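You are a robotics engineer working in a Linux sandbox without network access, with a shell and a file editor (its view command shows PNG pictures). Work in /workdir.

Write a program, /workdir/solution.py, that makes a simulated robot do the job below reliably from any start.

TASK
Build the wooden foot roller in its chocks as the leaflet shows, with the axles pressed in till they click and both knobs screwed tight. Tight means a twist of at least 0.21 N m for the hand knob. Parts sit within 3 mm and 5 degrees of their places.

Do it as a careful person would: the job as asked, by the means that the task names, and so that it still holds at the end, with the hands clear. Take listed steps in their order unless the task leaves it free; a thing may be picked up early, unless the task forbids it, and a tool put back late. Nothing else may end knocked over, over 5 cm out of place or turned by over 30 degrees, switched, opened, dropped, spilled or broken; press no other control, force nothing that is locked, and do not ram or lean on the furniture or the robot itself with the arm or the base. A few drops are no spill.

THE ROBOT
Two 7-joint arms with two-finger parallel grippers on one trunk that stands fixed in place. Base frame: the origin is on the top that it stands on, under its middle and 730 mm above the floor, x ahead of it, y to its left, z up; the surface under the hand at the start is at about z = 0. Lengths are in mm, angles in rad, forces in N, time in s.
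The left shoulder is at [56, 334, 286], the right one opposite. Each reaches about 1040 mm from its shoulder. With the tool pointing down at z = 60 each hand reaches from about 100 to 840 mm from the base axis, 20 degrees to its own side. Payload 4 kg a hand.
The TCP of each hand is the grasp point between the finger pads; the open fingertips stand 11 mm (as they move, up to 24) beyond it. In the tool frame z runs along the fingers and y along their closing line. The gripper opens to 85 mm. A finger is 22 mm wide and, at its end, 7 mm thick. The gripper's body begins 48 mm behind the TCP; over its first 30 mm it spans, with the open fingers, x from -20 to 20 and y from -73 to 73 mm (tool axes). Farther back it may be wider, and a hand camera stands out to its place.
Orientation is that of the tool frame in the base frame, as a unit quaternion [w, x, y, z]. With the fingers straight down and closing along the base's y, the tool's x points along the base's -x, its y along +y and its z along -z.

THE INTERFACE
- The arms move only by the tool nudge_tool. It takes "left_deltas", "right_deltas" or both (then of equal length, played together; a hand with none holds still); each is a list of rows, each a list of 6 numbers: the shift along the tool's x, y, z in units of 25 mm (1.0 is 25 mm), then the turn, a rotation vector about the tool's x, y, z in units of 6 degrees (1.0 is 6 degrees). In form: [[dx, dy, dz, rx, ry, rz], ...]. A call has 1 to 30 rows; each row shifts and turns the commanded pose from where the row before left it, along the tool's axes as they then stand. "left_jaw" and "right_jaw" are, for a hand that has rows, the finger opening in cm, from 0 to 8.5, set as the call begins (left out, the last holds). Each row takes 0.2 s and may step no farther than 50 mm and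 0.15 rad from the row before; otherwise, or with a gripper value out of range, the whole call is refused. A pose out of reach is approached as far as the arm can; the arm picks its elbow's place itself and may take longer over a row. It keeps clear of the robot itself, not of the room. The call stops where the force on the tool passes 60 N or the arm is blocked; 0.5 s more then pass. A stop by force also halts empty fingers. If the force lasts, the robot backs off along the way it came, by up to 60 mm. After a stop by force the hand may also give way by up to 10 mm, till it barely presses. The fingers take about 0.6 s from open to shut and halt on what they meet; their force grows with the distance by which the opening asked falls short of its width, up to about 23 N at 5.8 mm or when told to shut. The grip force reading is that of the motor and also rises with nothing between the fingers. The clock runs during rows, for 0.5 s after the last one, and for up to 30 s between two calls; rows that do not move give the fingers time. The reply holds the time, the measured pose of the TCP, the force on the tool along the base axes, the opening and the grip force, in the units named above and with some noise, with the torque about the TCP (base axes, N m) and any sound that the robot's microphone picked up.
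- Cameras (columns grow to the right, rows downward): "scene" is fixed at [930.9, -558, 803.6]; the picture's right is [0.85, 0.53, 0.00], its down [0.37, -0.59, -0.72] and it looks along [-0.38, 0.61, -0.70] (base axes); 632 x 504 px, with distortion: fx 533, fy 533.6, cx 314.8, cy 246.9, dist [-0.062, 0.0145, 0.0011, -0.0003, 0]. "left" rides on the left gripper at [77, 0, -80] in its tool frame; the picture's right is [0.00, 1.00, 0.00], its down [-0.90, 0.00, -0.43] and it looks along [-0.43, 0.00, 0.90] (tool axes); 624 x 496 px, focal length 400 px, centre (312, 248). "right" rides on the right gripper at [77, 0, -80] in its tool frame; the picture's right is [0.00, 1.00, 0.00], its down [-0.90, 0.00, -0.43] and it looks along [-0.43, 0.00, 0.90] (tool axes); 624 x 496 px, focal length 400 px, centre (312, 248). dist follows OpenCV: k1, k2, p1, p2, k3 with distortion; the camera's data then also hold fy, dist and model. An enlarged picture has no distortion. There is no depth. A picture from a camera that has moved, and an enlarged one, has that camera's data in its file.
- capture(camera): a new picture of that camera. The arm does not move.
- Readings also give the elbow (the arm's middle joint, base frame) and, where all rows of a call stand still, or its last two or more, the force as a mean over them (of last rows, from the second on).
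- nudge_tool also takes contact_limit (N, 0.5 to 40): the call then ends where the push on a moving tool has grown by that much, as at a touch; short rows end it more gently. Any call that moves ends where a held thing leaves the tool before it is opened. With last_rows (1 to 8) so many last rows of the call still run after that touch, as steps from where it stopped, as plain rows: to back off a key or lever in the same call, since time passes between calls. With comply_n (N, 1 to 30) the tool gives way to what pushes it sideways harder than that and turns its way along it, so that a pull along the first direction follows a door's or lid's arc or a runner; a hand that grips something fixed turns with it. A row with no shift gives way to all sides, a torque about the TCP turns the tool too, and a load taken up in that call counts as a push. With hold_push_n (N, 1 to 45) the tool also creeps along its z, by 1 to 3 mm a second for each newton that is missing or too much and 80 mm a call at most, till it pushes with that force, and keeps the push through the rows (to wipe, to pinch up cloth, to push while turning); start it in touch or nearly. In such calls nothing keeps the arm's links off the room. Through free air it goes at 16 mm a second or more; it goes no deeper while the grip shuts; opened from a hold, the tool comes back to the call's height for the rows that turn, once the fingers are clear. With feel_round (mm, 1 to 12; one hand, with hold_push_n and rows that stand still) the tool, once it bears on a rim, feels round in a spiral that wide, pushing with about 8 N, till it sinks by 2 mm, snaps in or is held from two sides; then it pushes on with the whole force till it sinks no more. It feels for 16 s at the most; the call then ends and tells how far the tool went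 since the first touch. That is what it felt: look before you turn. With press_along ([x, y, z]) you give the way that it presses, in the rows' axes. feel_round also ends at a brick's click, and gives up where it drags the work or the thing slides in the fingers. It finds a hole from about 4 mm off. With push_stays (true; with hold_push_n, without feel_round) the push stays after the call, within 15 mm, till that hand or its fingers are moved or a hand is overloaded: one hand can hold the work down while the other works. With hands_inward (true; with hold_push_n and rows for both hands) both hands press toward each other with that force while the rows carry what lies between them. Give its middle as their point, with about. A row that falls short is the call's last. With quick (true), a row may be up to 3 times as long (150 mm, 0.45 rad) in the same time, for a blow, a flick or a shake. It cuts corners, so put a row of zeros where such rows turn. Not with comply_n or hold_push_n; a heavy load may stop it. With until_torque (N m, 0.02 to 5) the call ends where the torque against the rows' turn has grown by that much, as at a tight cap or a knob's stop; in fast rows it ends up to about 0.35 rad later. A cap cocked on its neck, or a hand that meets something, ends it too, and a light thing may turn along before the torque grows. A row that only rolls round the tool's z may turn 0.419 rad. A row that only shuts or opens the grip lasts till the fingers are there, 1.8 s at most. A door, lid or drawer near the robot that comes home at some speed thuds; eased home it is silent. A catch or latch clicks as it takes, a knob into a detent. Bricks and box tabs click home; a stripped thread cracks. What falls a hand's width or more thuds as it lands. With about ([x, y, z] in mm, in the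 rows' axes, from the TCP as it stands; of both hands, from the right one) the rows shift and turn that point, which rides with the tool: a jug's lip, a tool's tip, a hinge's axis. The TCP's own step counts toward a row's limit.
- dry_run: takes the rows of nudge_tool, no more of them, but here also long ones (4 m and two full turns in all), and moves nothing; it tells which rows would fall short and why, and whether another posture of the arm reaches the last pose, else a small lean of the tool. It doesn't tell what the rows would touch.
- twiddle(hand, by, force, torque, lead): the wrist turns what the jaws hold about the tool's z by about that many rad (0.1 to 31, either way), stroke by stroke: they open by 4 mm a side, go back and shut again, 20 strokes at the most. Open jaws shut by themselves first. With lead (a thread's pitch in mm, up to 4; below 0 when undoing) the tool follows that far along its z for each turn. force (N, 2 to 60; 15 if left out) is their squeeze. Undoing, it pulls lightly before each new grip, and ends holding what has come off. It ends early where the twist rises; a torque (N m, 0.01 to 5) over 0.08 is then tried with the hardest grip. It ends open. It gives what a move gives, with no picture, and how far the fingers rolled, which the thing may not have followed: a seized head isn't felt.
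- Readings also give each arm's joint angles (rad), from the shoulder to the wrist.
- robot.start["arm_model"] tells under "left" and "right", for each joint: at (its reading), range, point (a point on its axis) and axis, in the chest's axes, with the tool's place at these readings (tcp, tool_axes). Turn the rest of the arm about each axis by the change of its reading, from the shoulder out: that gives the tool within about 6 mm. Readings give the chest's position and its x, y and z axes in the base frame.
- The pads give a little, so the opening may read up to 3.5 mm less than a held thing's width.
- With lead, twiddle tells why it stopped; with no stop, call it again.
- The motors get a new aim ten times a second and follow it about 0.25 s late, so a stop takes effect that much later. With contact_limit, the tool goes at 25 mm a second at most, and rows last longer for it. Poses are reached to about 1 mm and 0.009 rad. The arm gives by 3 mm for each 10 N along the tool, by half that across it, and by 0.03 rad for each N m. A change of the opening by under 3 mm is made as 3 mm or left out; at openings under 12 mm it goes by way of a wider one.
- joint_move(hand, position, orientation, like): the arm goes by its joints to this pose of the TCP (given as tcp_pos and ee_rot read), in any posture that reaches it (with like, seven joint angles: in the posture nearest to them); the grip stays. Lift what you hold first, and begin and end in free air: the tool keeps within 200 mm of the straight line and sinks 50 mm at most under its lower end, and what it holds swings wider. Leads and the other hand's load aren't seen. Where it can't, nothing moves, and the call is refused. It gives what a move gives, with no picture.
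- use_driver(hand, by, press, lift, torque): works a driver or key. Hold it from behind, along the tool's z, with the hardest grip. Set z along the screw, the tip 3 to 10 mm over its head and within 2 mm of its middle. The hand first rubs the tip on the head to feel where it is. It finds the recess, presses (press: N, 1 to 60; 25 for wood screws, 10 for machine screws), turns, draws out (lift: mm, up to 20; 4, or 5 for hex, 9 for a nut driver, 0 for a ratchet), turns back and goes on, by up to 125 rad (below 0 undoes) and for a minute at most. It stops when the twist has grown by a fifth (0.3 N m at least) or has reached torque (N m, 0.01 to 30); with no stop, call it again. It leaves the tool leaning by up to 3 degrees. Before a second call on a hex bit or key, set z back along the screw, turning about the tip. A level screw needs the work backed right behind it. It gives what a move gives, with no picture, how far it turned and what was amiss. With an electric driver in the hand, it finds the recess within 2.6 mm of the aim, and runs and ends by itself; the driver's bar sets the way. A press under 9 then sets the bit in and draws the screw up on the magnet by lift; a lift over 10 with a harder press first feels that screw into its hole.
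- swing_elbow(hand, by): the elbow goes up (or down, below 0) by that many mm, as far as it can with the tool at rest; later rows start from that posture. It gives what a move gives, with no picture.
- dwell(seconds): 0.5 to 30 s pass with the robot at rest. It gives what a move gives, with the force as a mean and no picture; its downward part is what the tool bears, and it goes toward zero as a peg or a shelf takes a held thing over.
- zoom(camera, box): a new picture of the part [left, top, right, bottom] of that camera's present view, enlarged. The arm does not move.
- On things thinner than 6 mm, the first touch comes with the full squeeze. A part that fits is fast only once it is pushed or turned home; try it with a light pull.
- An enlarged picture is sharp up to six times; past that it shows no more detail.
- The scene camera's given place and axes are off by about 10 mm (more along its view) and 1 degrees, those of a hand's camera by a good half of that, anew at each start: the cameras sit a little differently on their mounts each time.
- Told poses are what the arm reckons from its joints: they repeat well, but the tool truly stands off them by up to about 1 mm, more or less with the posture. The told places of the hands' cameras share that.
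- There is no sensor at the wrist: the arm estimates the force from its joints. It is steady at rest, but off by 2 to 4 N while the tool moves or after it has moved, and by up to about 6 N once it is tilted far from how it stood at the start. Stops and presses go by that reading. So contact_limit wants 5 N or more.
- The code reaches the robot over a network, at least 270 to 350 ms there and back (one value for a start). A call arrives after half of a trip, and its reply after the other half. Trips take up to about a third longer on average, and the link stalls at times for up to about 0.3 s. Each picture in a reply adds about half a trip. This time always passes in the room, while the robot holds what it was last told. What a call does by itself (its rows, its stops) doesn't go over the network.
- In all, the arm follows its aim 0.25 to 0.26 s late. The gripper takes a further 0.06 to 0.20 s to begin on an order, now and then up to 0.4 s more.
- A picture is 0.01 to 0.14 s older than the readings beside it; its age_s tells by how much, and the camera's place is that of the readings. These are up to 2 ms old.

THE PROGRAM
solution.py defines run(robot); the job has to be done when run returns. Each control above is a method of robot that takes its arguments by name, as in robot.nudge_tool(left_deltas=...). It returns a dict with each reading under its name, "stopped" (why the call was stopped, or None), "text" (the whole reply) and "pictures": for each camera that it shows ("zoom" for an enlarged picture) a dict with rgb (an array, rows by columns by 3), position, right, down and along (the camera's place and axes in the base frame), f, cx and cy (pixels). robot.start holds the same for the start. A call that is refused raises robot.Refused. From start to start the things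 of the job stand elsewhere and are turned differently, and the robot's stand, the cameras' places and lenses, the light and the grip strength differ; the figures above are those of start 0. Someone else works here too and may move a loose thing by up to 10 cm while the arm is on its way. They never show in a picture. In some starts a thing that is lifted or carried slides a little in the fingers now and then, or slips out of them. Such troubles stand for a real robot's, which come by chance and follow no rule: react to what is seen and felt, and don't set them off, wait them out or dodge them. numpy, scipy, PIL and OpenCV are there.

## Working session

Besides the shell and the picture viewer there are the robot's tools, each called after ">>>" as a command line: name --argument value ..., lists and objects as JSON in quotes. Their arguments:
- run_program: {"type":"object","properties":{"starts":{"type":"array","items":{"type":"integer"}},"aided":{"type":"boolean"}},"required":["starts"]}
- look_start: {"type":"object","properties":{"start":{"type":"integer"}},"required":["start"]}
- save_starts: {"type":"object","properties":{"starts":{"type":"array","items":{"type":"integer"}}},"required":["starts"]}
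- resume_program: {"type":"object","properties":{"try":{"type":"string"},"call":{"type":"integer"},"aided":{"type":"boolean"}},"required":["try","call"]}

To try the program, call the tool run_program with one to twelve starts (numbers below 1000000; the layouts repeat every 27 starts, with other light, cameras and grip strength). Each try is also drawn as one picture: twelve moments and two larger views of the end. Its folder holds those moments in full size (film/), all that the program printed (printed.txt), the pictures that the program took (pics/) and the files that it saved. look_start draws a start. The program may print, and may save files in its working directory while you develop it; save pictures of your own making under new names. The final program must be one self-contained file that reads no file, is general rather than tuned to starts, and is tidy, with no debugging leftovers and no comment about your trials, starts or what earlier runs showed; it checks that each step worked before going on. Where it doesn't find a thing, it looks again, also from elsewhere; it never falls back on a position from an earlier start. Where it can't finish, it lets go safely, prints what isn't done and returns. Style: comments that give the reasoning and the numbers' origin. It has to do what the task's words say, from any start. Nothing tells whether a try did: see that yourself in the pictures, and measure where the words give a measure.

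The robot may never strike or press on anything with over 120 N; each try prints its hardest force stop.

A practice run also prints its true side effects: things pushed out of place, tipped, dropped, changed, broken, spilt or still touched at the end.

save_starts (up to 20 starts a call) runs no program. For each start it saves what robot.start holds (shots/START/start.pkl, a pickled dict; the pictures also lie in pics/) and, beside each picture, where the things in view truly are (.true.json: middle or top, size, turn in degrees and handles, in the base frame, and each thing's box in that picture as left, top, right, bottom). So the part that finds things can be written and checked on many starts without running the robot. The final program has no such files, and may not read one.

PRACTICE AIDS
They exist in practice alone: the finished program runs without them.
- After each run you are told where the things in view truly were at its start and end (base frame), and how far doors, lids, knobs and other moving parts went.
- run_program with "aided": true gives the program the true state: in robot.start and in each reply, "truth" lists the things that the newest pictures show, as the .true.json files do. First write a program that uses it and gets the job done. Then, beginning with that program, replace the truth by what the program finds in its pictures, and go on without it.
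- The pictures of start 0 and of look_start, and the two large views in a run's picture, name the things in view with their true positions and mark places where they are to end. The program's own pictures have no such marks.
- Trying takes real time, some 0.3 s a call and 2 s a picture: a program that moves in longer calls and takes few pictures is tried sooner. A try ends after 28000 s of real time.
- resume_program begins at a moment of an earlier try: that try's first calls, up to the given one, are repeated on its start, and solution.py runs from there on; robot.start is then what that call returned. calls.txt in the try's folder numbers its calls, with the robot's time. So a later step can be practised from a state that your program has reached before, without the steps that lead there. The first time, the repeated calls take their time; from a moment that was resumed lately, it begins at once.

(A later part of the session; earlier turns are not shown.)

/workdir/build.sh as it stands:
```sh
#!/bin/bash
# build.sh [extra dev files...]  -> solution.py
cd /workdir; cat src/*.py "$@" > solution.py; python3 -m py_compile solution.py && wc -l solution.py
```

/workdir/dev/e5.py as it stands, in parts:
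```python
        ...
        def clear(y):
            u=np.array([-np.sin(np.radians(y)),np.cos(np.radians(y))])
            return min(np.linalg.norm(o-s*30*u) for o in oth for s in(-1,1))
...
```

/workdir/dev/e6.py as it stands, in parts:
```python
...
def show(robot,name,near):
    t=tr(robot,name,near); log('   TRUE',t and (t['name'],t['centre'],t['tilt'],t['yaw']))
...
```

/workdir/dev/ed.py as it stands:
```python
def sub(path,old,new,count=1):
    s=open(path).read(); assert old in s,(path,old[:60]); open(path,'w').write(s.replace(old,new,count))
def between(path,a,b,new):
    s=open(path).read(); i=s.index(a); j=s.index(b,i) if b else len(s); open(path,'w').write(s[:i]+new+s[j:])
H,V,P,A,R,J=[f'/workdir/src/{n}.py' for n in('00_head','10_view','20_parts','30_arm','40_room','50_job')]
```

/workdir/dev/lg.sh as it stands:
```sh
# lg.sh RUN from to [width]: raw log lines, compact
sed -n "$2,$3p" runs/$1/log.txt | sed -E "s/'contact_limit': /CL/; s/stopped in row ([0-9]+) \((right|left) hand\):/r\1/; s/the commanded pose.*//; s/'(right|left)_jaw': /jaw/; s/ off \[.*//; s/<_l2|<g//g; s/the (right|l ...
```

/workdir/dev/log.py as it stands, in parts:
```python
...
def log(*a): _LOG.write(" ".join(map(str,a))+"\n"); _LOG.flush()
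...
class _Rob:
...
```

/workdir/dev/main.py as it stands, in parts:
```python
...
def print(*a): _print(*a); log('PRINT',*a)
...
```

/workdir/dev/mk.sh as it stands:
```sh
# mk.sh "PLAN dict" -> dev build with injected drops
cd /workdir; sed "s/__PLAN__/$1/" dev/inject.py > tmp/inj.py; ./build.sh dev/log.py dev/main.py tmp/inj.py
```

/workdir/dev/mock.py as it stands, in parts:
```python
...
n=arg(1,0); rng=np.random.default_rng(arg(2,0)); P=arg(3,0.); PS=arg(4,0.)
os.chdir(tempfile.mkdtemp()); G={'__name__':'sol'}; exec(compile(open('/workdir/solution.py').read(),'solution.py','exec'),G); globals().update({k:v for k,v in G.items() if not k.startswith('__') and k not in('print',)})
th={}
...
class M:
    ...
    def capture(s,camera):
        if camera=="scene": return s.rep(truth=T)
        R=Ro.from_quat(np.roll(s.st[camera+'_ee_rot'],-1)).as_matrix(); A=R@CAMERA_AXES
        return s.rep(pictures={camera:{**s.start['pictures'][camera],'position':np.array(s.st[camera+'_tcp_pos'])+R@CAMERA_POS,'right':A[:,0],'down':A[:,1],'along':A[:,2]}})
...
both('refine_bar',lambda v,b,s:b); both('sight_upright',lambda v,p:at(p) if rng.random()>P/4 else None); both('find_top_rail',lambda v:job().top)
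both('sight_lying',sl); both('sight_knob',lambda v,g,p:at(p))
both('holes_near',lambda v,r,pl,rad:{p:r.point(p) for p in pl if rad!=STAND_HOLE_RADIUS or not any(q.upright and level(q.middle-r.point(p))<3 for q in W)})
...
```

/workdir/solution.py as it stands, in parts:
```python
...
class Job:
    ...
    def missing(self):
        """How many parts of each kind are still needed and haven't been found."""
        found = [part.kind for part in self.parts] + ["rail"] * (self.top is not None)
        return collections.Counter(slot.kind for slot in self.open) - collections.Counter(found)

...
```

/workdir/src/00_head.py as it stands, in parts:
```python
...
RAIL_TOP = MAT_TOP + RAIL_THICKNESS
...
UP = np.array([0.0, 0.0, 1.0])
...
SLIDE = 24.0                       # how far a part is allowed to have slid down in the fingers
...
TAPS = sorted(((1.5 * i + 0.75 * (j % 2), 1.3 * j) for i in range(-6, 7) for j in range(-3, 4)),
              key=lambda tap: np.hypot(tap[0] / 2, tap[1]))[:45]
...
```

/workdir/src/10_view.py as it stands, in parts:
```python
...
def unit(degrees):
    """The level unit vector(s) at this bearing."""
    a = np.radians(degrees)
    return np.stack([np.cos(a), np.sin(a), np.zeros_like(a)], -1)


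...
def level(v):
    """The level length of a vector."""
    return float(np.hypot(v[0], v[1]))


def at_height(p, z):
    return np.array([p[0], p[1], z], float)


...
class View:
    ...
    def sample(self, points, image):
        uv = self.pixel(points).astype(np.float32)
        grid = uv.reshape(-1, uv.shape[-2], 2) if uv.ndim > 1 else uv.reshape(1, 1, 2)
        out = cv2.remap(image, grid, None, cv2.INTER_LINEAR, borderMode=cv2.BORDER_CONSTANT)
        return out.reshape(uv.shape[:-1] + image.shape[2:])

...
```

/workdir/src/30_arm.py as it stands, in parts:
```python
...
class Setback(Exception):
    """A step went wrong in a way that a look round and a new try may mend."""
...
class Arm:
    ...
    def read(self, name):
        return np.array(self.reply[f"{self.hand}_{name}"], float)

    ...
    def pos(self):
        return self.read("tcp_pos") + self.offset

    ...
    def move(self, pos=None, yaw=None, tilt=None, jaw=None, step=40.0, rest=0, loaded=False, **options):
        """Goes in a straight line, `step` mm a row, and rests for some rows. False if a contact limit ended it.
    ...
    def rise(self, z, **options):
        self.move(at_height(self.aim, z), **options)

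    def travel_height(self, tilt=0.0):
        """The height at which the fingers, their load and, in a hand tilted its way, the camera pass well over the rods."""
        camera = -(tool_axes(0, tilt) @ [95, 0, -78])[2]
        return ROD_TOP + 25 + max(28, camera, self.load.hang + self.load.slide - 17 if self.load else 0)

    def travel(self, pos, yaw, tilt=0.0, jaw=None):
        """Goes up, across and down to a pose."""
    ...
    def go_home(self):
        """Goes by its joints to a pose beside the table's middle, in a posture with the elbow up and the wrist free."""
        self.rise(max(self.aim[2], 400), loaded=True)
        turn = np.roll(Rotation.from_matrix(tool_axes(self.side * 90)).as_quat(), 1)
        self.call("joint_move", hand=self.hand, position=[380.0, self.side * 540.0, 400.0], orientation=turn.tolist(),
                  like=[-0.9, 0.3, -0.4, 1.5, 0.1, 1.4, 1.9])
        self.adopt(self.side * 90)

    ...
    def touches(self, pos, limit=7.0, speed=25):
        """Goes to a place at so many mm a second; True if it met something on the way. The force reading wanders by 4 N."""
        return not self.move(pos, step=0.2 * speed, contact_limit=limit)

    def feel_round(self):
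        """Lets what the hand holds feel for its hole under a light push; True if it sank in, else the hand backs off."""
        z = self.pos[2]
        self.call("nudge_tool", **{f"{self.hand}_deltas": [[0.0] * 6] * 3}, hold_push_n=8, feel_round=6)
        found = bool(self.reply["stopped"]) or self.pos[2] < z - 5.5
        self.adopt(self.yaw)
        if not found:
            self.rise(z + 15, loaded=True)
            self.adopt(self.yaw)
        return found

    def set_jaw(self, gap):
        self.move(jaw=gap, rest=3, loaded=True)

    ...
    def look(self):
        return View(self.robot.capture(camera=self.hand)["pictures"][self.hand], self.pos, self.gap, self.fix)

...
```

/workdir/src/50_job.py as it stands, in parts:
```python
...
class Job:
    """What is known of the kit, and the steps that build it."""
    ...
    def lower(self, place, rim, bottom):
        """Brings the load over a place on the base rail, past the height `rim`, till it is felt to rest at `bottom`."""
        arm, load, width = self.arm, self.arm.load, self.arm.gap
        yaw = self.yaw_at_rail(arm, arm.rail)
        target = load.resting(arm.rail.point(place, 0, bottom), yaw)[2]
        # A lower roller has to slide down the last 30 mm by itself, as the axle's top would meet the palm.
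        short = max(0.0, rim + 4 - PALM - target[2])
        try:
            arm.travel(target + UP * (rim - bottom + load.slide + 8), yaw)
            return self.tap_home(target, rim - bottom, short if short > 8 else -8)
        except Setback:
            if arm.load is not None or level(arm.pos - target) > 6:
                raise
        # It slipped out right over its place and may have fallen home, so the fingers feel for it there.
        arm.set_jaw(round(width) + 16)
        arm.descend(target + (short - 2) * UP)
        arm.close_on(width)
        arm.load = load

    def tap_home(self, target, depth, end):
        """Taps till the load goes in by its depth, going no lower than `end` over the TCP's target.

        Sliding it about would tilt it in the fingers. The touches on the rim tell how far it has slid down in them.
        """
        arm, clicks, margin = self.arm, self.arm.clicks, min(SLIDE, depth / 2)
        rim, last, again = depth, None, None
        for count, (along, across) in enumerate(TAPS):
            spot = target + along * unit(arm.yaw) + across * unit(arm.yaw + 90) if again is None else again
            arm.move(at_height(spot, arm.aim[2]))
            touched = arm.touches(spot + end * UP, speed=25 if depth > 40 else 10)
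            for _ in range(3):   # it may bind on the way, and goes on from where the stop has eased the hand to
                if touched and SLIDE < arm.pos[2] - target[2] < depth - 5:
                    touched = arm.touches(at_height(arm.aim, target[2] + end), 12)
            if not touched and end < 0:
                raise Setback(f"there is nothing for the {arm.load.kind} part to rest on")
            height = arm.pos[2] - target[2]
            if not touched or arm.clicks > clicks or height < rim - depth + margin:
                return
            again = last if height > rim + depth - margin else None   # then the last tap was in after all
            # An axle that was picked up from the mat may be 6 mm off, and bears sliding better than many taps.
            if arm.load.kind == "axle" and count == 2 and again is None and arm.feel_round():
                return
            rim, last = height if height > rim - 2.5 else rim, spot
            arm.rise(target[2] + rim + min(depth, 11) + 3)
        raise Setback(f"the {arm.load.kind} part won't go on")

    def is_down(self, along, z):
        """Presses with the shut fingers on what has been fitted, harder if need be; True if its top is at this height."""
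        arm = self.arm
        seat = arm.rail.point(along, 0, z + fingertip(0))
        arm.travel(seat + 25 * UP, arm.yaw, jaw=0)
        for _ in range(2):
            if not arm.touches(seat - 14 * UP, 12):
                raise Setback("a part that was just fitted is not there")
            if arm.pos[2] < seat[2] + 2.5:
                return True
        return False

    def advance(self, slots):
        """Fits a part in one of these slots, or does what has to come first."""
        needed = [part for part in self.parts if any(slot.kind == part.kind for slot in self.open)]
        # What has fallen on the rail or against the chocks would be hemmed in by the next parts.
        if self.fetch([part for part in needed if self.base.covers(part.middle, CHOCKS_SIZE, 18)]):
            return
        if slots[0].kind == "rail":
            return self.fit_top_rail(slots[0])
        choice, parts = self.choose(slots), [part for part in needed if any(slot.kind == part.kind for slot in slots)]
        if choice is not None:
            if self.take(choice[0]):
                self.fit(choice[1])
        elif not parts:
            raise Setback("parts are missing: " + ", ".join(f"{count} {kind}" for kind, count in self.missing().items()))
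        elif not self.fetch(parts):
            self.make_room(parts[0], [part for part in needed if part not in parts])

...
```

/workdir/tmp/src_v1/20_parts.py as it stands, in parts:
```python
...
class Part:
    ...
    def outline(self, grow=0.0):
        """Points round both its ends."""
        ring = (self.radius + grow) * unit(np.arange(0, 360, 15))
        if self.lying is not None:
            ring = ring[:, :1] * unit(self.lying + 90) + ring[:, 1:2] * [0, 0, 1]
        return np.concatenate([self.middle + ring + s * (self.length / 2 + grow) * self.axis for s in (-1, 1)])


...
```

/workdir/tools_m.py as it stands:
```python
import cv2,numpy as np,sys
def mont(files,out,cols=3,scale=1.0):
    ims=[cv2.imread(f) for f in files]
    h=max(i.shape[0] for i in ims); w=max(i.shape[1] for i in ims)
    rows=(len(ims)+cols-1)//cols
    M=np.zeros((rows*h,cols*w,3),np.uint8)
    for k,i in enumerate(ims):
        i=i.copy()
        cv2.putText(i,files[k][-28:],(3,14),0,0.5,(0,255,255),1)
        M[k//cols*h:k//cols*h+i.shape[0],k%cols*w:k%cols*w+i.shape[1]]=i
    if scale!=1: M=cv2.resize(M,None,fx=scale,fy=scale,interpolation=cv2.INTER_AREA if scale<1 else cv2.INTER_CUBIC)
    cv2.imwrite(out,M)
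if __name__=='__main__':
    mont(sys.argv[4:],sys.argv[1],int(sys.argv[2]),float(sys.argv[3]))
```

```bash
cd /workdir; cat > tmp/p.py <<'E'
from ed import *
between(A,"    def feel_round(","    def set_jaw(","")
open(P,'a').write('''

def held_tip(view, depth):
    """How far along the tool's x a held axle's tip is, given how far beyond the TCP it is; None if it doesn't show.

    The near half of its rim ends its outline. That edge measures 0.3 or more in log colour, and others mostly under 0.2.
    """
    offsets, arc = np.arange(-14, 14.1, 0.25), unit(np.arange(-75, 76, 15))
    middles = offsets[:, None, None] * [1, 0, 0] + [0, 0, depth]
    inner, outer = (np.log(view.sample(view.tool_pos + (middles + radius * arc) @ view.tool_rot.T, view.rgb) + 8)
                    for radius in (3.2, 4.6))
    edge = np.percentile(np.linalg.norm(inner - outer, axis=2), 30, axis=1)
    return offsets[edge.argmax()] if edge.max() > 0.25 else None
''')
between(J,"    def tap_home(","    def is_down(",'''    def tap_home(self, target, depth, end):
        """Taps till the load goes in by its depth, going no lower than `end` over the TCP's target.

        Sliding it about would tilt it in the fingers. The touches on the rim tell how far it has slid down in them.
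        """
        arm, load, clicks, margin = self.arm, self.arm.load, self.arm.clicks, min(SLIDE, depth / 2)
        rim, last, again = depth, None, None
        for along, across in TAPS[:1] + TAPS:
            spot = target + along * unit(arm.yaw) + across * unit(arm.yaw + 90) if again is None else again
            arm.move(at_height(spot, arm.aim[2]))
            touched = arm.touches(spot + end * UP, speed=25 if depth > 40 else 10)
            for _ in range(3):   # it may bind on the way, and goes on from where the stop has eased the hand to
                if touched and SLIDE < arm.pos[2] - target[2] < depth - 5:
                    touched = arm.touches(at_height(arm.aim, target[2] + end), 12)
            if not touched and end < 0:
                raise Setback(f"there is nothing for the {load.kind} part to rest on")
            height = arm.pos[2] - target[2]
            if not touched or arm.clicks > clicks or height < rim - depth + margin:
                return
            if load.kind == "axle" and last is None:   # the touch gave its tip's height, so one picture gives its place
                arm.rise(arm.travel_height(), rest=1)
                tip = held_tip(arm.look(), target[2] + height - RAIL_TOP)
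                target = target + (0 if tip is None else tip - load.middle[0]) * unit(arm.yaw)
            again = last if height > rim + depth - margin else None   # then the last tap was in after all
            rim, last = height if height > rim - 2.5 else rim, spot
            arm.rise(target[2] + rim + min(depth, 11) + 3)
        raise Setback(f"the {load.kind} part won't go on")

''')
sub(J,"short if short > 8 else -8)","short if short > 8 else -12)")
sub(J,'''        elif not parts:
            raise Setback''','''        elif not parts:
            self.emptied.clear()   # a dropped axle may have fallen back into the stand
            raise Setback''')
sub(J,"if arm.load is not None or level(arm.pos - target) > 6:","if arm.load is not None or level(arm.pos - target) > 6:")
E
PYTHONPATH=dev python3 tmp/p.py; grep -h '## taps' runs/02[45]*/log.txt | grep -v 'axle' | sed 's/\[.*//' | sort | uniq -c | sort -k4,4 -k1,1nr | awk '{$2="";$3="";print}' | tr '\n' ';'
```

```text
15   knob 0;5   knob 7 8 0;4   knob -0;2   knob 8 8 0;1   knob 10 0;1   knob 7 8 -0;8   rail 0;5   rail -0;1   rail 6;16   ribbed -0;12   ribbed 0;12   ribbed 29~;11   ribbed 30~;3   ribbed 31~;1   ribbed 27~;1   ribbed 28~;18   spacer -0;7   spacer 0;2   spacer -1;1   spacer 109 -0;15   studded -0;12   studded 30~;9   studded 0;7   studded 29~;4   studded -1;3   studded 31~;3   studded 32~;2   studded 28~;1   studded 15~;1   studded 29 -3~;9   waisted -0;8   waisted 29~;5   waisted 30~;2   waisted 0;1   waisted -1;1   waisted -5;1   waisted 1;1   waisted 31~;
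```

```bash
cd /workdir; sed -i "s/^both('sight_lying',sl);/both('held_tip',lambda v,d:None); both('sight_lying',sl);/" dev/mock.py; for r in runs/01[2-9]_* runs/02[045]_*; do n=$(grep -c '## take True' $r/log.txt 2>/dev/null); [ -n "$n" ] && echo "${r:5} takes $n: $(grep 'left the tool\|PRINT Setback' $r/log.txt | grep -v injected | sed 's/PRINT Setback: //; s/the \(.*\) part is not where it was seen/moved \1/' | cut -c1-38 | uniq | head -6 | tr '\n' '|')"; done
```

```text
012_start27 takes 0: 
013_start27 takes 0: 
013_start33 takes 0: 
013_start36 takes 0: 
014_start27 takes 0: there is no room to take the waisted p|
014_start33 takes 0: moved studded.|
014_start36 takes 0: 265.2 r travel<lower<press_axle   -> [|a part slipped out of the right hand.|parts are missing: 1 axle.|
015_start28 takes 0: 
015_start29 takes 0: 
015_start39 takes 0: 
016_start28 takes 5: the fingers shut to 0 mm where 8 were |the left arm fell short of a pose.|parts are missing: 3 axle.|
016_start29 takes 1: parts are missing: 4 axle.|
017_start28 takes 0: 
018_start28 takes 12: the fingers shut to 0 mm where 8 were |there is no room to take the axle part|moved studded.|
018_start29 takes 36: the fingers shut to 8 mm where 32 were|the fingers shut to 8 mm where 20 were|the fingers shut to 8 mm where 32 were|moved knob.|
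019_start30 takes 25: the fingers shut to 8 mm where 32 were|the right arm fell short of a pose.|
019_start32 takes 19: a part slipped out of the right hand.|the fingers shut to 8 mm where 30 were|moved studded.|the fingers shut to 0 mm where 32 were|moved studded.|
019_start37 takes 5: the hand met something on its way down|the axle part won't go on.|the right arm was stopped.|the right arm fell short of a pose.|
019_start49 takes 28: the fingers shut to 8 mm where 20 were|
020_start46 takes 3: 
020_start51 takes 0: 
020_start52 takes 19: moved studded.|moved waisted.|moved studded.|moved waisted.|moved spacer.|
020_start61 takes 22: moved ribbed.|moved waisted.|moved ribbed.|a part slipped out of the left hand.|
020_start63 takes 19: 
020_start64 takes 21: the spacer part won't go on.|moved spacer.|
020_start65 takes 20: moved ribbed.|the hand met something on its way down|
020_start74 takes 20: moved ribbed.|a part slipped out of the right hand.|
024_start46 takes 20: 
024_start66 takes 22: the fingers shut to 0 mm where 32 were|a part slipped out of the right hand.|
024_start67 takes 19: the fingers shut to 0 mm where 32 were|
024_start68 takes 19: the fingers shut to 0 mm where 32 were|
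024_start69 takes 6: an axle has toppled in the fingers.|the fingers shut to 0 mm where 8 were |parts are missing: 1 axle.|
024_start70 takes 19: 
024_start71 takes 22: the fingers shut to 8 mm where 31 were|
024_start72 takes 19: the fingers shut to 0 mm where 32 were|
025_start55 takes 5: parts are missing: 1 axle.|moved axle.|parts are missing: 1 axle.|there is no room to take the axle part|parts are missing: 1 axle.|
025_start56 takes 21: 
025_start58 takes 21: 
025_start62 takes 24: a part slipped out of the right hand.|the top rail had to be drawn clear of |an axle has toppled in the fingers.|the fingers shut to 0 mm where 8 were |there is nothing for the studded part |
025_start69 takes 21: 
025_start75 takes 20: the top rail had to be drawn clear of |
025_start77 takes 20: the fingers shut to 0 mm where 32 were|
025_start80 takes 21: 
```

```bash
cd /workdir; for r in runs/019_start32 runs/02[045]_*; do grep -n -B3 -A1 'slipped out\|shut to 8' $r/log.txt | grep -v PIC | sed -E "s/'contact_limit': /CL/; s/'(right|left)_jaw': /jaw/; s/F\[[^]]*\] //" | cut -c1-130 | sed "s/^/${r:5:3}_${r:14} /" | tail -7; done | head -60
```

```text
019_32 467-849.4 l rise<go_home<let_go   -> [380.2, 539.6, 401.0] y90.0 gap 85.1 
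019_32 --
019_32 554-1006.7 r touches<descend<lower  {CL7.0} -> [482.9, -153.5, 92.1] y-89.9 gap 46.4 
019_32 555-1008.8 r set_jaw<close_on<lower  {jaw0.0} -> [483.3, -153.7, 92.4] y-89.9 gap 8.0 
019_32 556-1010.9 r set_jaw<close_on<lower  {jaw4.64} -> [483.3, -153.6, 92.3] y-89.9 gap 46.7 
019_32 557:PRINT Setback: the fingers shut to 8 mm where 30 were expected.
019_32 558-1012.1 l rise<go_home<let_go   -> [380.0, 539.3, 398.9] y90.0 gap 85.1 
020_61 738-1284.4 l rise<take<g   -> [492.9, 294.9, 64.2] y90.0 gap 32.0 
020_61 739-1286.2 l rise<take<g   -> [492.2, 294.9, 212.6] y90.0 gap 32.0 
020_61 740-## take True left yaw 90 tilt 0 turn 0 along -1.0 ends False cost 25 load [ 0.9 -0.  16.3]
020_61 741:PRINT Setback: a part slipped out of the left hand.
020_61 742-1290.1 l set_jaw<release<let_go  {jaw1.0} -> [530.4, 56.1, 211.4] y90.0 gap 9.9 
020_74 278-## sight ribbed[673.9, -324.5, 35.0]
020_74 279-448.6 r set_jaw<close_on<take  {jaw0.0} -> [674.4, -324.3, 46.5] y-50.1 gap 30.7 
020_74 280-450.3 r rise<take<g   -> [674.7, -324.6, 71.3] y-50.1 gap 30.7 
020_74 281:PRINT Setback: a part slipped out of the right hand.
020_74 282-453.3 l rise<go_home<let_go   -> [380.2, 539.9, 399.8] y89.8 gap 85.3 
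024_66 361-592.6 r touches<descend<take  {CL7.0} -> [679.7, -168.5, 45.6] y-120.1 gap 48.0 
024_66 362-594.7 r set_jaw<close_on<take  {jaw0.0} -> [679.6, -168.5, 45.4] y-120.1 gap 30.7 
024_66 363-596.5 r rise<take<g   -> [679.1, -168.7, 70.4] y-120.1 gap 30.7 
024_66 364:PRINT Setback: a part slipped out of the right hand.
024_66 365-600.0 l set_jaw<release<let_go  {jaw5.8} -> [380.6, 540.2, 339.8] y90.0 gap 58.1 
024_71 197-324.9 r touches<descend<lower  {CL7.0} -> [532.8, -116.5, 91.1] y-90.2 gap 47.3 
024_71 198-326.9 r set_jaw<close_on<lower  {jaw0.0} -> [533.3, -117.5, 90.9] y-90.2 gap 7.9 
024_71 199-329.0 r set_jaw<close_on<lower  {jaw4.720000000000001} -> [532.7, -116.5, 90.9] y-90.2 gap 46.8 
024_71 200:PRINT Setback: the fingers shut to 8 mm where 31 were expected.
024_71 201-330.4 l rise<go_home<let_go   -> [379.7, 540.2, 399.7] y90.0 gap 85.2 
025_62 63-110.2 r touches<descend<take  {CL7.0} -> [438.1, -515.7, 90.7] y-90.2 gap 23.6 
025_62 64-112.2 r set_jaw<close_on<take  {jaw0.0} -> [438.1, -515.9, 90.9] y-89.7 gap 7.9 
025_62 65-113.9 r rise<take<g   -> [438.8, -516.2, 116.5] y-89.6 gap 7.9 
025_62 66:PRINT Setback: a part slipped out of the right hand.
025_62 67-116.8 l rise<go_home<let_go   -> [379.6, 538.7, 400.1] y90.1 gap 85.2 
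```

```bash
cd /workdir; python3 - <<'E'
import json
for n in (24,23,0):
    for c in('scene','left','right'):
        T=json.load(open(f'shots/{n}/pics/000_{c}.true.json'))['things']
        print(n,c,[(t['name'],t.get('centre'),t.get('tilt')) for t in T if (n==24 and c=='scene') or not any(k in t['name'] for k in('roller','axle','spacer','knob','rail'))])
E
ls runs/020_start51; python3 tools_m.py tmp/o.png 3 1 shots/24/pics/000_scene.png runs/020_start51/pics/000_scene.png shots/23/pics/000_scene.png
```

```text
24 scene [('ribbed roller', [677.0, -169.0, 35.0], 0), ('studded roller', [620.0, 312.0, 35.0], 0), ('waisted roller', [600.0, 245.0, 35.0], 0), ('studded roller', [716.0, -415.0, 15.0], 90), ('ribbed roller', [553.0, 285.0, 35.0], 0), ('studded roller', [354.0, -327.0, 23.0], 0), ('ribbed roller', [394.0, -402.0, 35.0], 0), ('waisted roller', [678.0, -290.0, 35.0], 0), ('ribbed roller', [502.0, 305.0, 35.0], 0), ('spacer', [633.0, -195.0, 59.0], 0), ('spacer', [633.0, 45.0, 59.0], 0), ('side rail with holes', [423.0, -75.0, 20.0], 0), ('axle', [438.0, -465.0, 76.0], 0), ('axle', [438.0, -420.0, 76.0], 0), ('axle', [438.0, -375.0, 76.0], 0), ('axle', [438.0, -330.0, 76.0], 0)]
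24 left []
24 right []
23 scene []
23 left []
23 right []
0 scene []
0 left []
0 right []
calls.txt
film
film.png
log.txt
pics
printed.txt
solution.py
v001.pkl
v001.png
v002.pkl
v002.png
v003.pkl
v003.png
v004.pkl
v004.png
```

View /workdir/tmp/o.png

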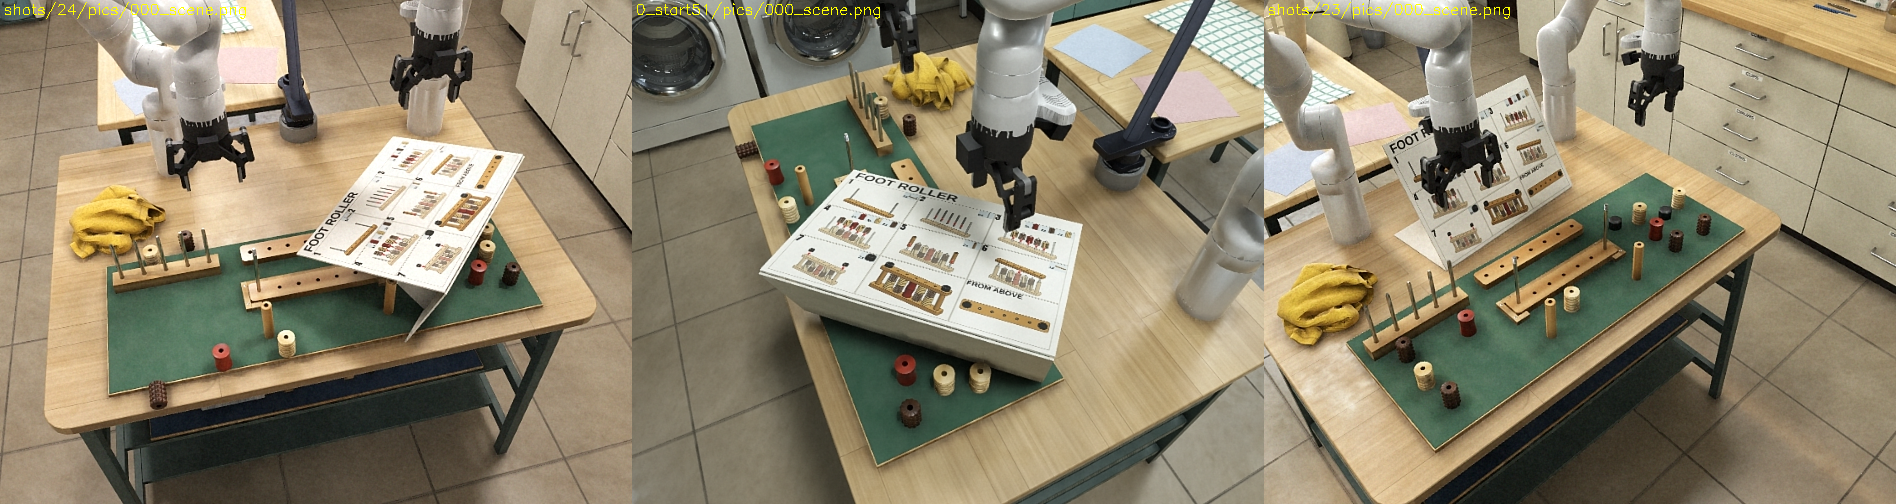

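```bash
cd /workdir; python3 - <<'E'
import json,numpy as np
A=json.load(open('shots/24/pics/000_scene.json')); B=json.load(open('runs/020_start51/pics/000_scene.json'))
def ray(c,u,v):
    d=np.array(c['right'])*(u-c['cx'])/c['f']+np.array(c['down'])*(v-c['cy'])/c['f']+np.array(c['along']); return np.array(c['position']),d/np.linalg.norm(d)
for a,b in(((297,226),(850-632,169)),((390,138),(1082-632,224)),((525,153),(1060-632,360)),((445,293),(759-632,271))):
    M=0;r=0
    for p,d in(ray(A,*a),ray(B,*b)): Q=np.eye(3)-np.outer(d,d); M=M+Q; r=r+Q@p
    print(np.linalg.solve(M,r).round())
E
cat > dev/e21.py <<'E'

def run(robot):
    job=Job(_Rob(robot))
    for a in job.arms: a.go_home()
    arm=job.arms[0]
    arm.travel(np.array([500.,60,330]),90,jaw=0); print(arm.touches(np.array([500.,60,120]),5),arm.pos)
    arm.move(arm.aim-[0,0,3],loaded=True); print(arm.read('ft_force'))
    arm.move(arm.aim+[-60,80,0],step=5,loaded=True); arm.rise(330,loaded=True); robot.capture(camera='scene')
E
./build.sh dev/log.py dev/e21.py
```

```text
[524. -97. 186.]
[234. 169. 151.]
[438. 387. 229.]
[730. 101. 213.]
1787 solution.py
```

>>> run_program --starts '[51]' --aided true

```text
start 51: the program ran to its end; ended at 30 s after 11 calls; force stops 0; side effects: none; picture: runs/026_start51/film.png
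truly, at the start (base frame, mm): ribbed roller middle [677.0, -169.0, 35.0], turned 61.0 degrees; studded roller middle [620.0, 312.0, 35.0], turned -4.0 degrees; waisted roller middle [600.0, 245.0, 35.0], turned -101.0 degrees; studded roller middle [716.0, -416.0, 15.0], turned 91.0 degrees; ribbed roller middle [553.0, 285.0, 35.0], turned 90.0 degrees; studded roller middle [354.0, -327.0, 23.0], turned 28.0 degrees; ribbed roller middle [394.0, -402.0, 35.0], turned 123.0 degrees; waisted roller middle [678.0, -290.0, 35.0], turned -79.0 degrees; ribbed roller middle [502.0, 305.0, 35.0], turned -72.0 degrees; spacer middle [633.0, -195.0, 59.0], turned 90.0 degrees; side rail with holes middle [423.0, -75.0, 20.0], turned 90.0 degrees; axle middle [438.0, -465.0, 76.0], turned 90.0 degrees; axle middle [438.0, -420.0, 76.0], turned 90.0 degrees; axle middle [438.0, -375.0, 76.0], turned 90.0 degrees; axle middle [438.0, -330.0, 76.0], turned 90.0 degrees; axle middle [438.0, -285.0, 76.0], turned 90.0 degrees
truly, at the end (base frame, mm): ribbed roller middle [677.0, -169.0, 35.0], turned 61.0 degrees; studded roller middle [620.0, 312.0, 35.0], turned -4.0 degrees; waisted roller middle [600.0, 245.0, 35.0], turned -101.0 degrees; studded roller middle [716.0, -416.0, 15.0], turned 91.0 degrees; ribbed roller middle [553.0, 285.0, 35.0], turned 90.0 degrees; studded roller middle [354.0, -327.0, 23.0], turned 28.0 degrees; ribbed roller middle [394.0, -402.0, 35.0], turned 123.0 degrees; waisted roller middle [678.0, -290.0, 35.0], turned -79.0 degrees; ribbed roller middle [507.0, 311.0, 38.0], turned -72.0 degrees; spacer middle [633.0, -195.0, 59.0], turned 90.0 degrees; side rail with holes middle [423.0, -75.0, 20.0], turned 90.0 degrees; axle middle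 [438.0, -465.0, 76.0], turned 90.0 degrees; axle middle [438.0, -420.0, 76.0], turned 90.0 degrees; axle middle [438.0, -375.0, 76.0], turned 90.0 degrees; axle middle [438.0, -330.0, 76.0], turned 90.0 degrees; axle middle [438.0, -285.0, 76.0], turned 90.0 degrees
True [500.   60.5 179.4]
[-0.1 -0.5  4.5]
```

```bash
cd /workdir; ls runs/026_start51/pics; python3 tools_m.py tmp/o.png 2 0.8 runs/026_start51/pics/000_scene.png $(ls runs/026_start51/pics/*scene.png | tail -1)
```

```text
000_left.json
000_left.png
000_right.json
000_right.png
000_scene.json
000_scene.png
015_scene.json
015_scene.png
```

View /workdir/tmp/o.png

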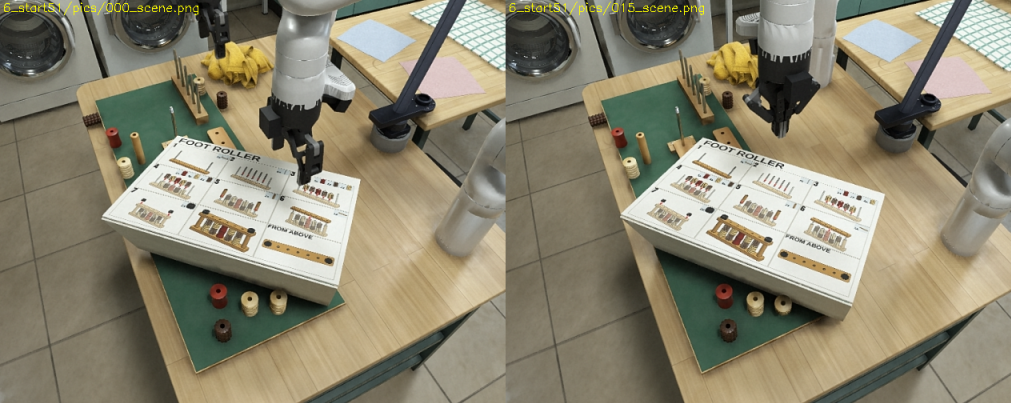

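```bash
cd /workdir; cat > dev/e21.py <<'E'

def run(robot):
    job=Job(_Rob(robot))
    for a in job.arms: a.go_home()
    arm=job.arms[0]
    arm.travel(np.array([660.,-30,330]),45,jaw=0); print(arm.touches(np.array([660.,-30,160]),5),arm.pos)
    print(arm.touches(arm.aim+[-135,135,0],15),arm.pos); arm.move(arm.aim+[10,-10,0],loaded=True); arm.rise(360,loaded=True); arm.go_home(); robot.capture(camera='scene')
E
./build.sh dev/log.py dev/e21.py
```

```text
1786 solution.py
```

>>> run_program --starts '[51]' --aided true

```text
start 51: the program ran to its end; ended at 36 s after 13 calls; force stops 0; side effects: none; picture: runs/027_start51/film.png
truly, at the start (base frame, mm): ribbed roller middle [677.0, -169.0, 35.0], turned 61.0 degrees; studded roller middle [620.0, 312.0, 35.0], turned -4.0 degrees; waisted roller middle [600.0, 245.0, 35.0], turned -101.0 degrees; studded roller middle [716.0, -416.0, 15.0], turned 91.0 degrees; ribbed roller middle [553.0, 285.0, 35.0], turned 90.0 degrees; studded roller middle [354.0, -327.0, 23.0], turned 28.0 degrees; ribbed roller middle [394.0, -402.0, 35.0], turned 123.0 degrees; waisted roller middle [678.0, -290.0, 35.0], turned -79.0 degrees; ribbed roller middle [502.0, 305.0, 35.0], turned -72.0 degrees; spacer middle [633.0, -195.0, 59.0], turned 90.0 degrees; side rail with holes middle [423.0, -75.0, 20.0], turned 90.0 degrees; axle middle [438.0, -465.0, 76.0], turned 90.0 degrees; axle middle [438.0, -420.0, 76.0], turned 90.0 degrees; axle middle [438.0, -375.0, 76.0], turned 90.0 degrees; axle middle [438.0, -330.0, 76.0], turned 90.0 degrees; axle middle [438.0, -285.0, 76.0], turned 90.0 degrees
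truly, at the end (base frame, mm): ribbed roller middle [677.0, -169.0, 35.0], turned 61.0 degrees; studded roller middle [620.0, 312.0, 35.0], turned -4.0 degrees; waisted roller middle [600.0, 245.0, 35.0], turned -101.0 degrees; studded roller middle [716.0, -416.0, 15.0], turned 91.0 degrees; ribbed roller middle [553.0, 285.0, 35.0], turned 90.0 degrees; studded roller middle [354.0, -327.0, 23.0], turned 28.0 degrees; ribbed roller middle [394.0, -402.0, 35.0], turned 123.0 degrees; waisted roller middle [678.0, -290.0, 35.0], turned -79.0 degrees; ribbed roller middle [502.0, 305.0, 35.0], turned -72.0 degrees; spacer middle [633.0, -195.0, 59.0], turned 90.0 degrees; side rail with holes middle [423.0, -75.0, 20.0], turned 90.0 degrees; axle middle [438.0, -465.0, 76.0], turned 90.0 degrees; axle middle [438.0, -420.0, 76.0], turned 90.0 degrees; axle middle [438.0, -375.0, 76.0], turned 90.0 degrees; axle middle [438.0, -330.0, 76.0], turned 90.0 degrees; axle middle [438.0, -285.0, 76.0], turned 90.0 degrees
False [661.5 -31.5 159.5]
True [618.1  12.2 164.7]
```

```bash
cd /workdir; bash dev/lg.sh 027_start51 5 20 150; ls runs/027_start51/film; python3 tools_m.py tmp/o.png 3 0.8 runs/027_start51/pics/000_scene.png $(ls runs/027_start51/film/* | sed -n 9p) $(ls runs/027_start51/pics/*scene.png | tail -1)
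```

```text
12.8 l travel  {jaw0.0} -> [604.3, 4.7, 328.4] y45.3 F[0.0, -1.3, -1.5] gap 0.0 
19.7 l touches  {CL5} -> [650.6, -24.5, 191.1] y45.3 F[1.7, -0.8, -1.3] gap 0.0 
22.0 l touches  {CL5} -> [661.5, -31.5, 159.5] y45.3 F[0.4, -1.0, -1.4] gap 0.0 
25.9 l touches  {CL15} -> [618.1, 12.2, 164.7] y45.5 F[1.1, -1.8, -1.0] gap 0.0 ['r16 TOUCH']
26.9 l    -> [628.2, 2.1, 163.8] y45.5 F[1.2, -0.6, -2.3] gap 0.0 
29.5 l rise   -> [593.4, 22.3, 359.5] y45.5 F[1.1, -1.5, 0.0] gap 0.0 
30.6 l riseo_home   -> [571.0, 37.1, 399.7] y45.6 F[0.1, -0.2, -0.8] gap 0.0 
34.9 l go_home joint_move  -> [379.7, 539.7, 399.7] y90.1 F[1.4, -0.5, -1.0] gap 0.0 
00_0s.png
01_6s.png
02_6s.png
03_13s.png
04_20s.png
05_20s.png
06_26s.png
07_26s.png
08_35s.png
09_35s.png
10_35s.png
11_36s.png
```

View /workdir/tmp/o.png

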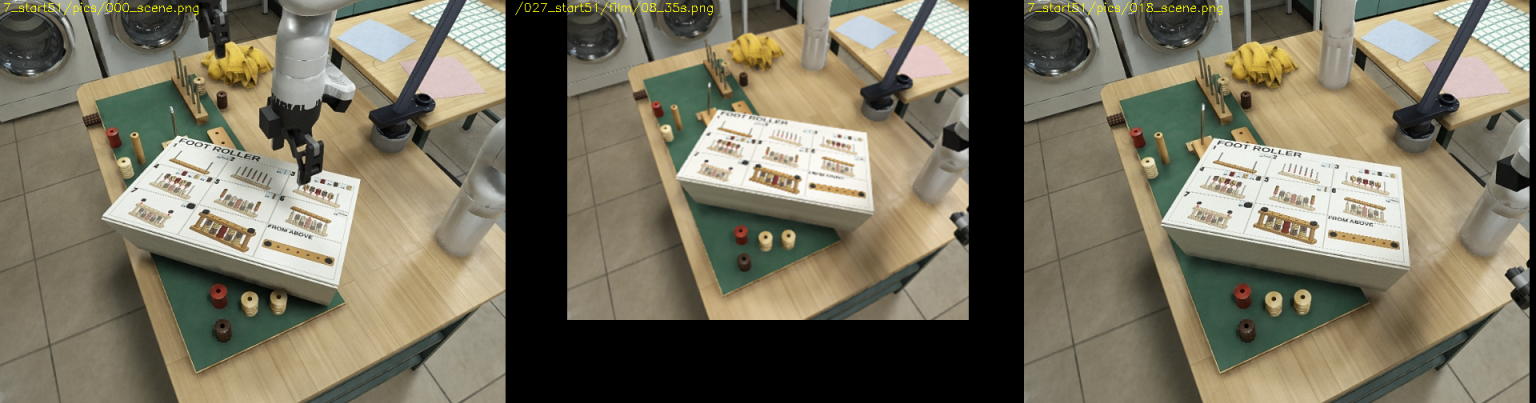

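```bash
cd /workdir; python3 - <<'E'
import json,numpy as np
c=json.load(open('runs/027_start51/pics/000_scene.json'))
def at(u,v,z):
    d=np.array(c['right'])*(u-c['cx'])/c['f']+np.array(c['down'])*(v-c['cy'])/c['f']+np.array(c['along']); p=np.array(c['position']); return p+d*(z-p[2])/d[2]
for a,b,z in(((127,271),(172,281),195),((428,360),(480,335),195),((218,169),(237,174),150),((450,224),(475,209),150)): print(at(*a,z).round(),(at(*b,z)-at(*a,z)).round())
E
sed -i 's/print(arm.touches(arm.aim+\[-135,135,0\],15),arm.pos); /print([(arm.touches(arm.aim+[-50,50,0],20),arm.pos.round(),arm.read("ft_force")) for _ in range(4)]); /; s/\[660.,-30,160\]/[660.,-30,152]/' dev/e21.py; ./build.sh dev/log.py dev/e21.py
```

```text
[727.  81. 195.] [-51.  44.   0.]
[427. 377. 195.] [-79.  -1.   0.]
[ 533. -115.  150.] [-26.  27.   0.]
[240. 173. 150.] [-57. -10.   0.]
1786 solution.py
```

>>> run_program --starts '[51]' --aided true

```text
start 51: the program ran to its end; ended at 44 s after 16 calls; force stops 0; side effects: fr base tipped; picture: runs/028_start51/film.png
truly, at the start (base frame, mm): ribbed roller middle [677.0, -169.0, 35.0], turned 61.0 degrees; studded roller middle [620.0, 312.0, 35.0], turned -4.0 degrees; waisted roller middle [600.0, 245.0, 35.0], turned -101.0 degrees; studded roller middle [716.0, -416.0, 15.0], turned 91.0 degrees; ribbed roller middle [553.0, 285.0, 35.0], turned 90.0 degrees; studded roller middle [354.0, -327.0, 23.0], turned 28.0 degrees; ribbed roller middle [394.0, -402.0, 35.0], turned 123.0 degrees; waisted roller middle [678.0, -290.0, 35.0], turned -79.0 degrees; ribbed roller middle [502.0, 305.0, 35.0], turned -72.0 degrees; spacer middle [633.0, -195.0, 59.0], turned 90.0 degrees; side rail with holes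 middle [423.0, -75.0, 20.0], turned 90.0 degrees; axle middle [438.0, -465.0, 76.0], turned 90.0 degrees; axle middle [438.0, -420.0, 76.0], turned 90.0 degrees; axle middle [438.0, -375.0, 76.0], turned 90.0 degrees; axle middle [438.0, -330.0, 76.0], turned 90.0 degrees; axle middle [438.0, -285.0, 76.0], turned 90.0 degrees
truly, at the end (base frame, mm): ribbed roller middle [677.0, -169.0, 35.0], turned 61.0 degrees; studded roller middle [620.0, 312.0, 35.0], turned -4.0 degrees; waisted roller middle [600.0, 245.0, 35.0], turned -101.0 degrees; studded roller middle [716.0, -416.0, 15.0], turned 91.0 degrees; ribbed roller middle [553.0, 285.0, 35.0], turned 90.0 degrees; studded roller middle [354.0, -327.0, 23.0], turned 28.0 degrees; ribbed roller middle [394.0, -402.0, 35.0], turned 123.0 degrees; waisted roller middle [678.0, -290.0, 35.0], turned -79.0 degrees; ribbed roller middle [502.0, 305.0, 35.0], turned -72.0 degrees; spacer middle [633.0, -195.0, 59.0], turned 90.0 degrees; spacer middle [633.0, 45.0, 59.0], turned 90.0 degrees; side rail with holes middle [423.0, -75.0, 20.0], turned 90.0 degrees; axle middle [438.0, -465.0, 76.0], turned 90.0 degrees; axle middle [438.0, -420.0, 76.0], turned 90.0 degrees; axle middle [438.0, -375.0, 76.0], turned 90.0 degrees; axle middle [438.0, -330.0, 76.0], turned 90.0 degrees
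True [651.6 -24.4 182.4]
[(False, array([607.,  24., 188.]), array([12.3, -7.3,  5. ])), (False, array([551.,  75., 182.]), array([ 1.2, -3.8,  1.3])), (False, array([501., 125., 183.]), array([ 1.1, -3.5,  1.1])), (False, array([452., 174., 183.]), array([ 1.7, -3.7,  1.8]))]
```

```bash
cd /workdir; python3 tools_m.py tmp/o.png 3 0.8 $(ls runs/028_start51/film/* | sed -n '4p;6p;7p;8p;9p') $(ls runs/028_start51/pics/*scene.png | tail -1)
```

```text
(no output)
```

View /workdir/tmp/o.png

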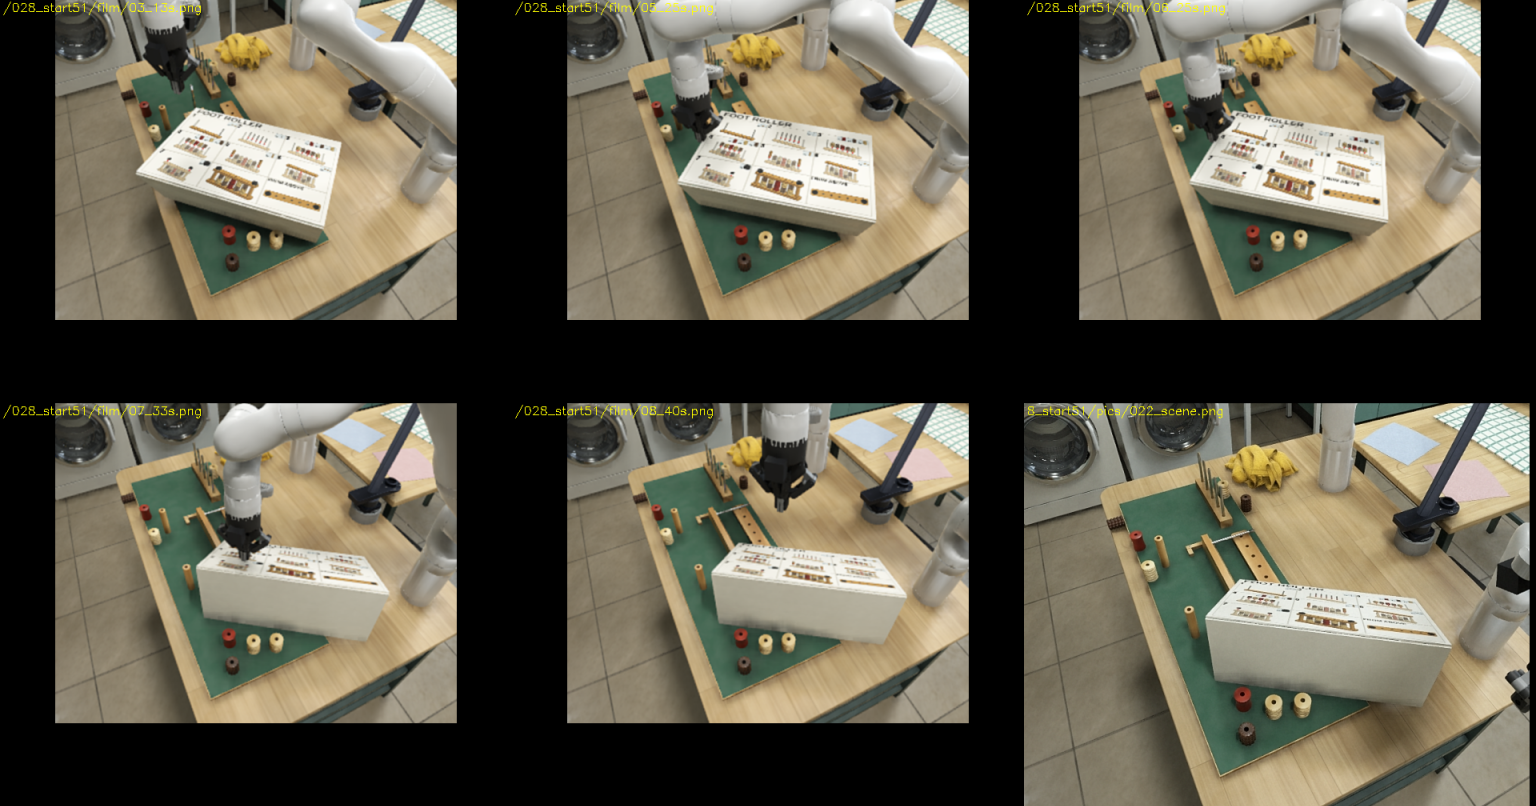

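```bash
cd /workdir
./build.sh; python3 - <<'E'
import re,collections
s=open('/workdir/solution.py').read()
names=set(re.findall(r'^\s*def (\w+)|^([A-Z_]+) =|^class (\w+)',s,re.M)); names={''.join(n) for n in names}
code=re.sub(r'""".*?"""','',s,flags=re.S); code=re.sub(r'#.*','',code)
print([n for n in names if len(re.findall(r'\b'+n+r'\b',code))<2])
print([(i+1,len(l)) for i,l in enumerate(s.split('\n')) if len(l)>128])
E
bash dev/mk.sh "{'axle':[4],'roller':[3],'spacer':[2],'knob':[1]}"; python3 dev/mock.py 6 3 0.02 0 | tail -4
```

```text
1734 solution.py
[]
[(273, 129), (627, 129), (745, 132), (1281, 134), (1313, 131), (1410, 133), (1454, 140), (1478, 143), (1495, 136)]
1832 solution.py
  take left knob yaw 120 tilt 27 turn 0 along -1.0  cost 48
  put knob [222. -83.] 14 [-0.  0.  1.]
The foot roller is built.
904 calls /tmp/tmpja6svqwk
```

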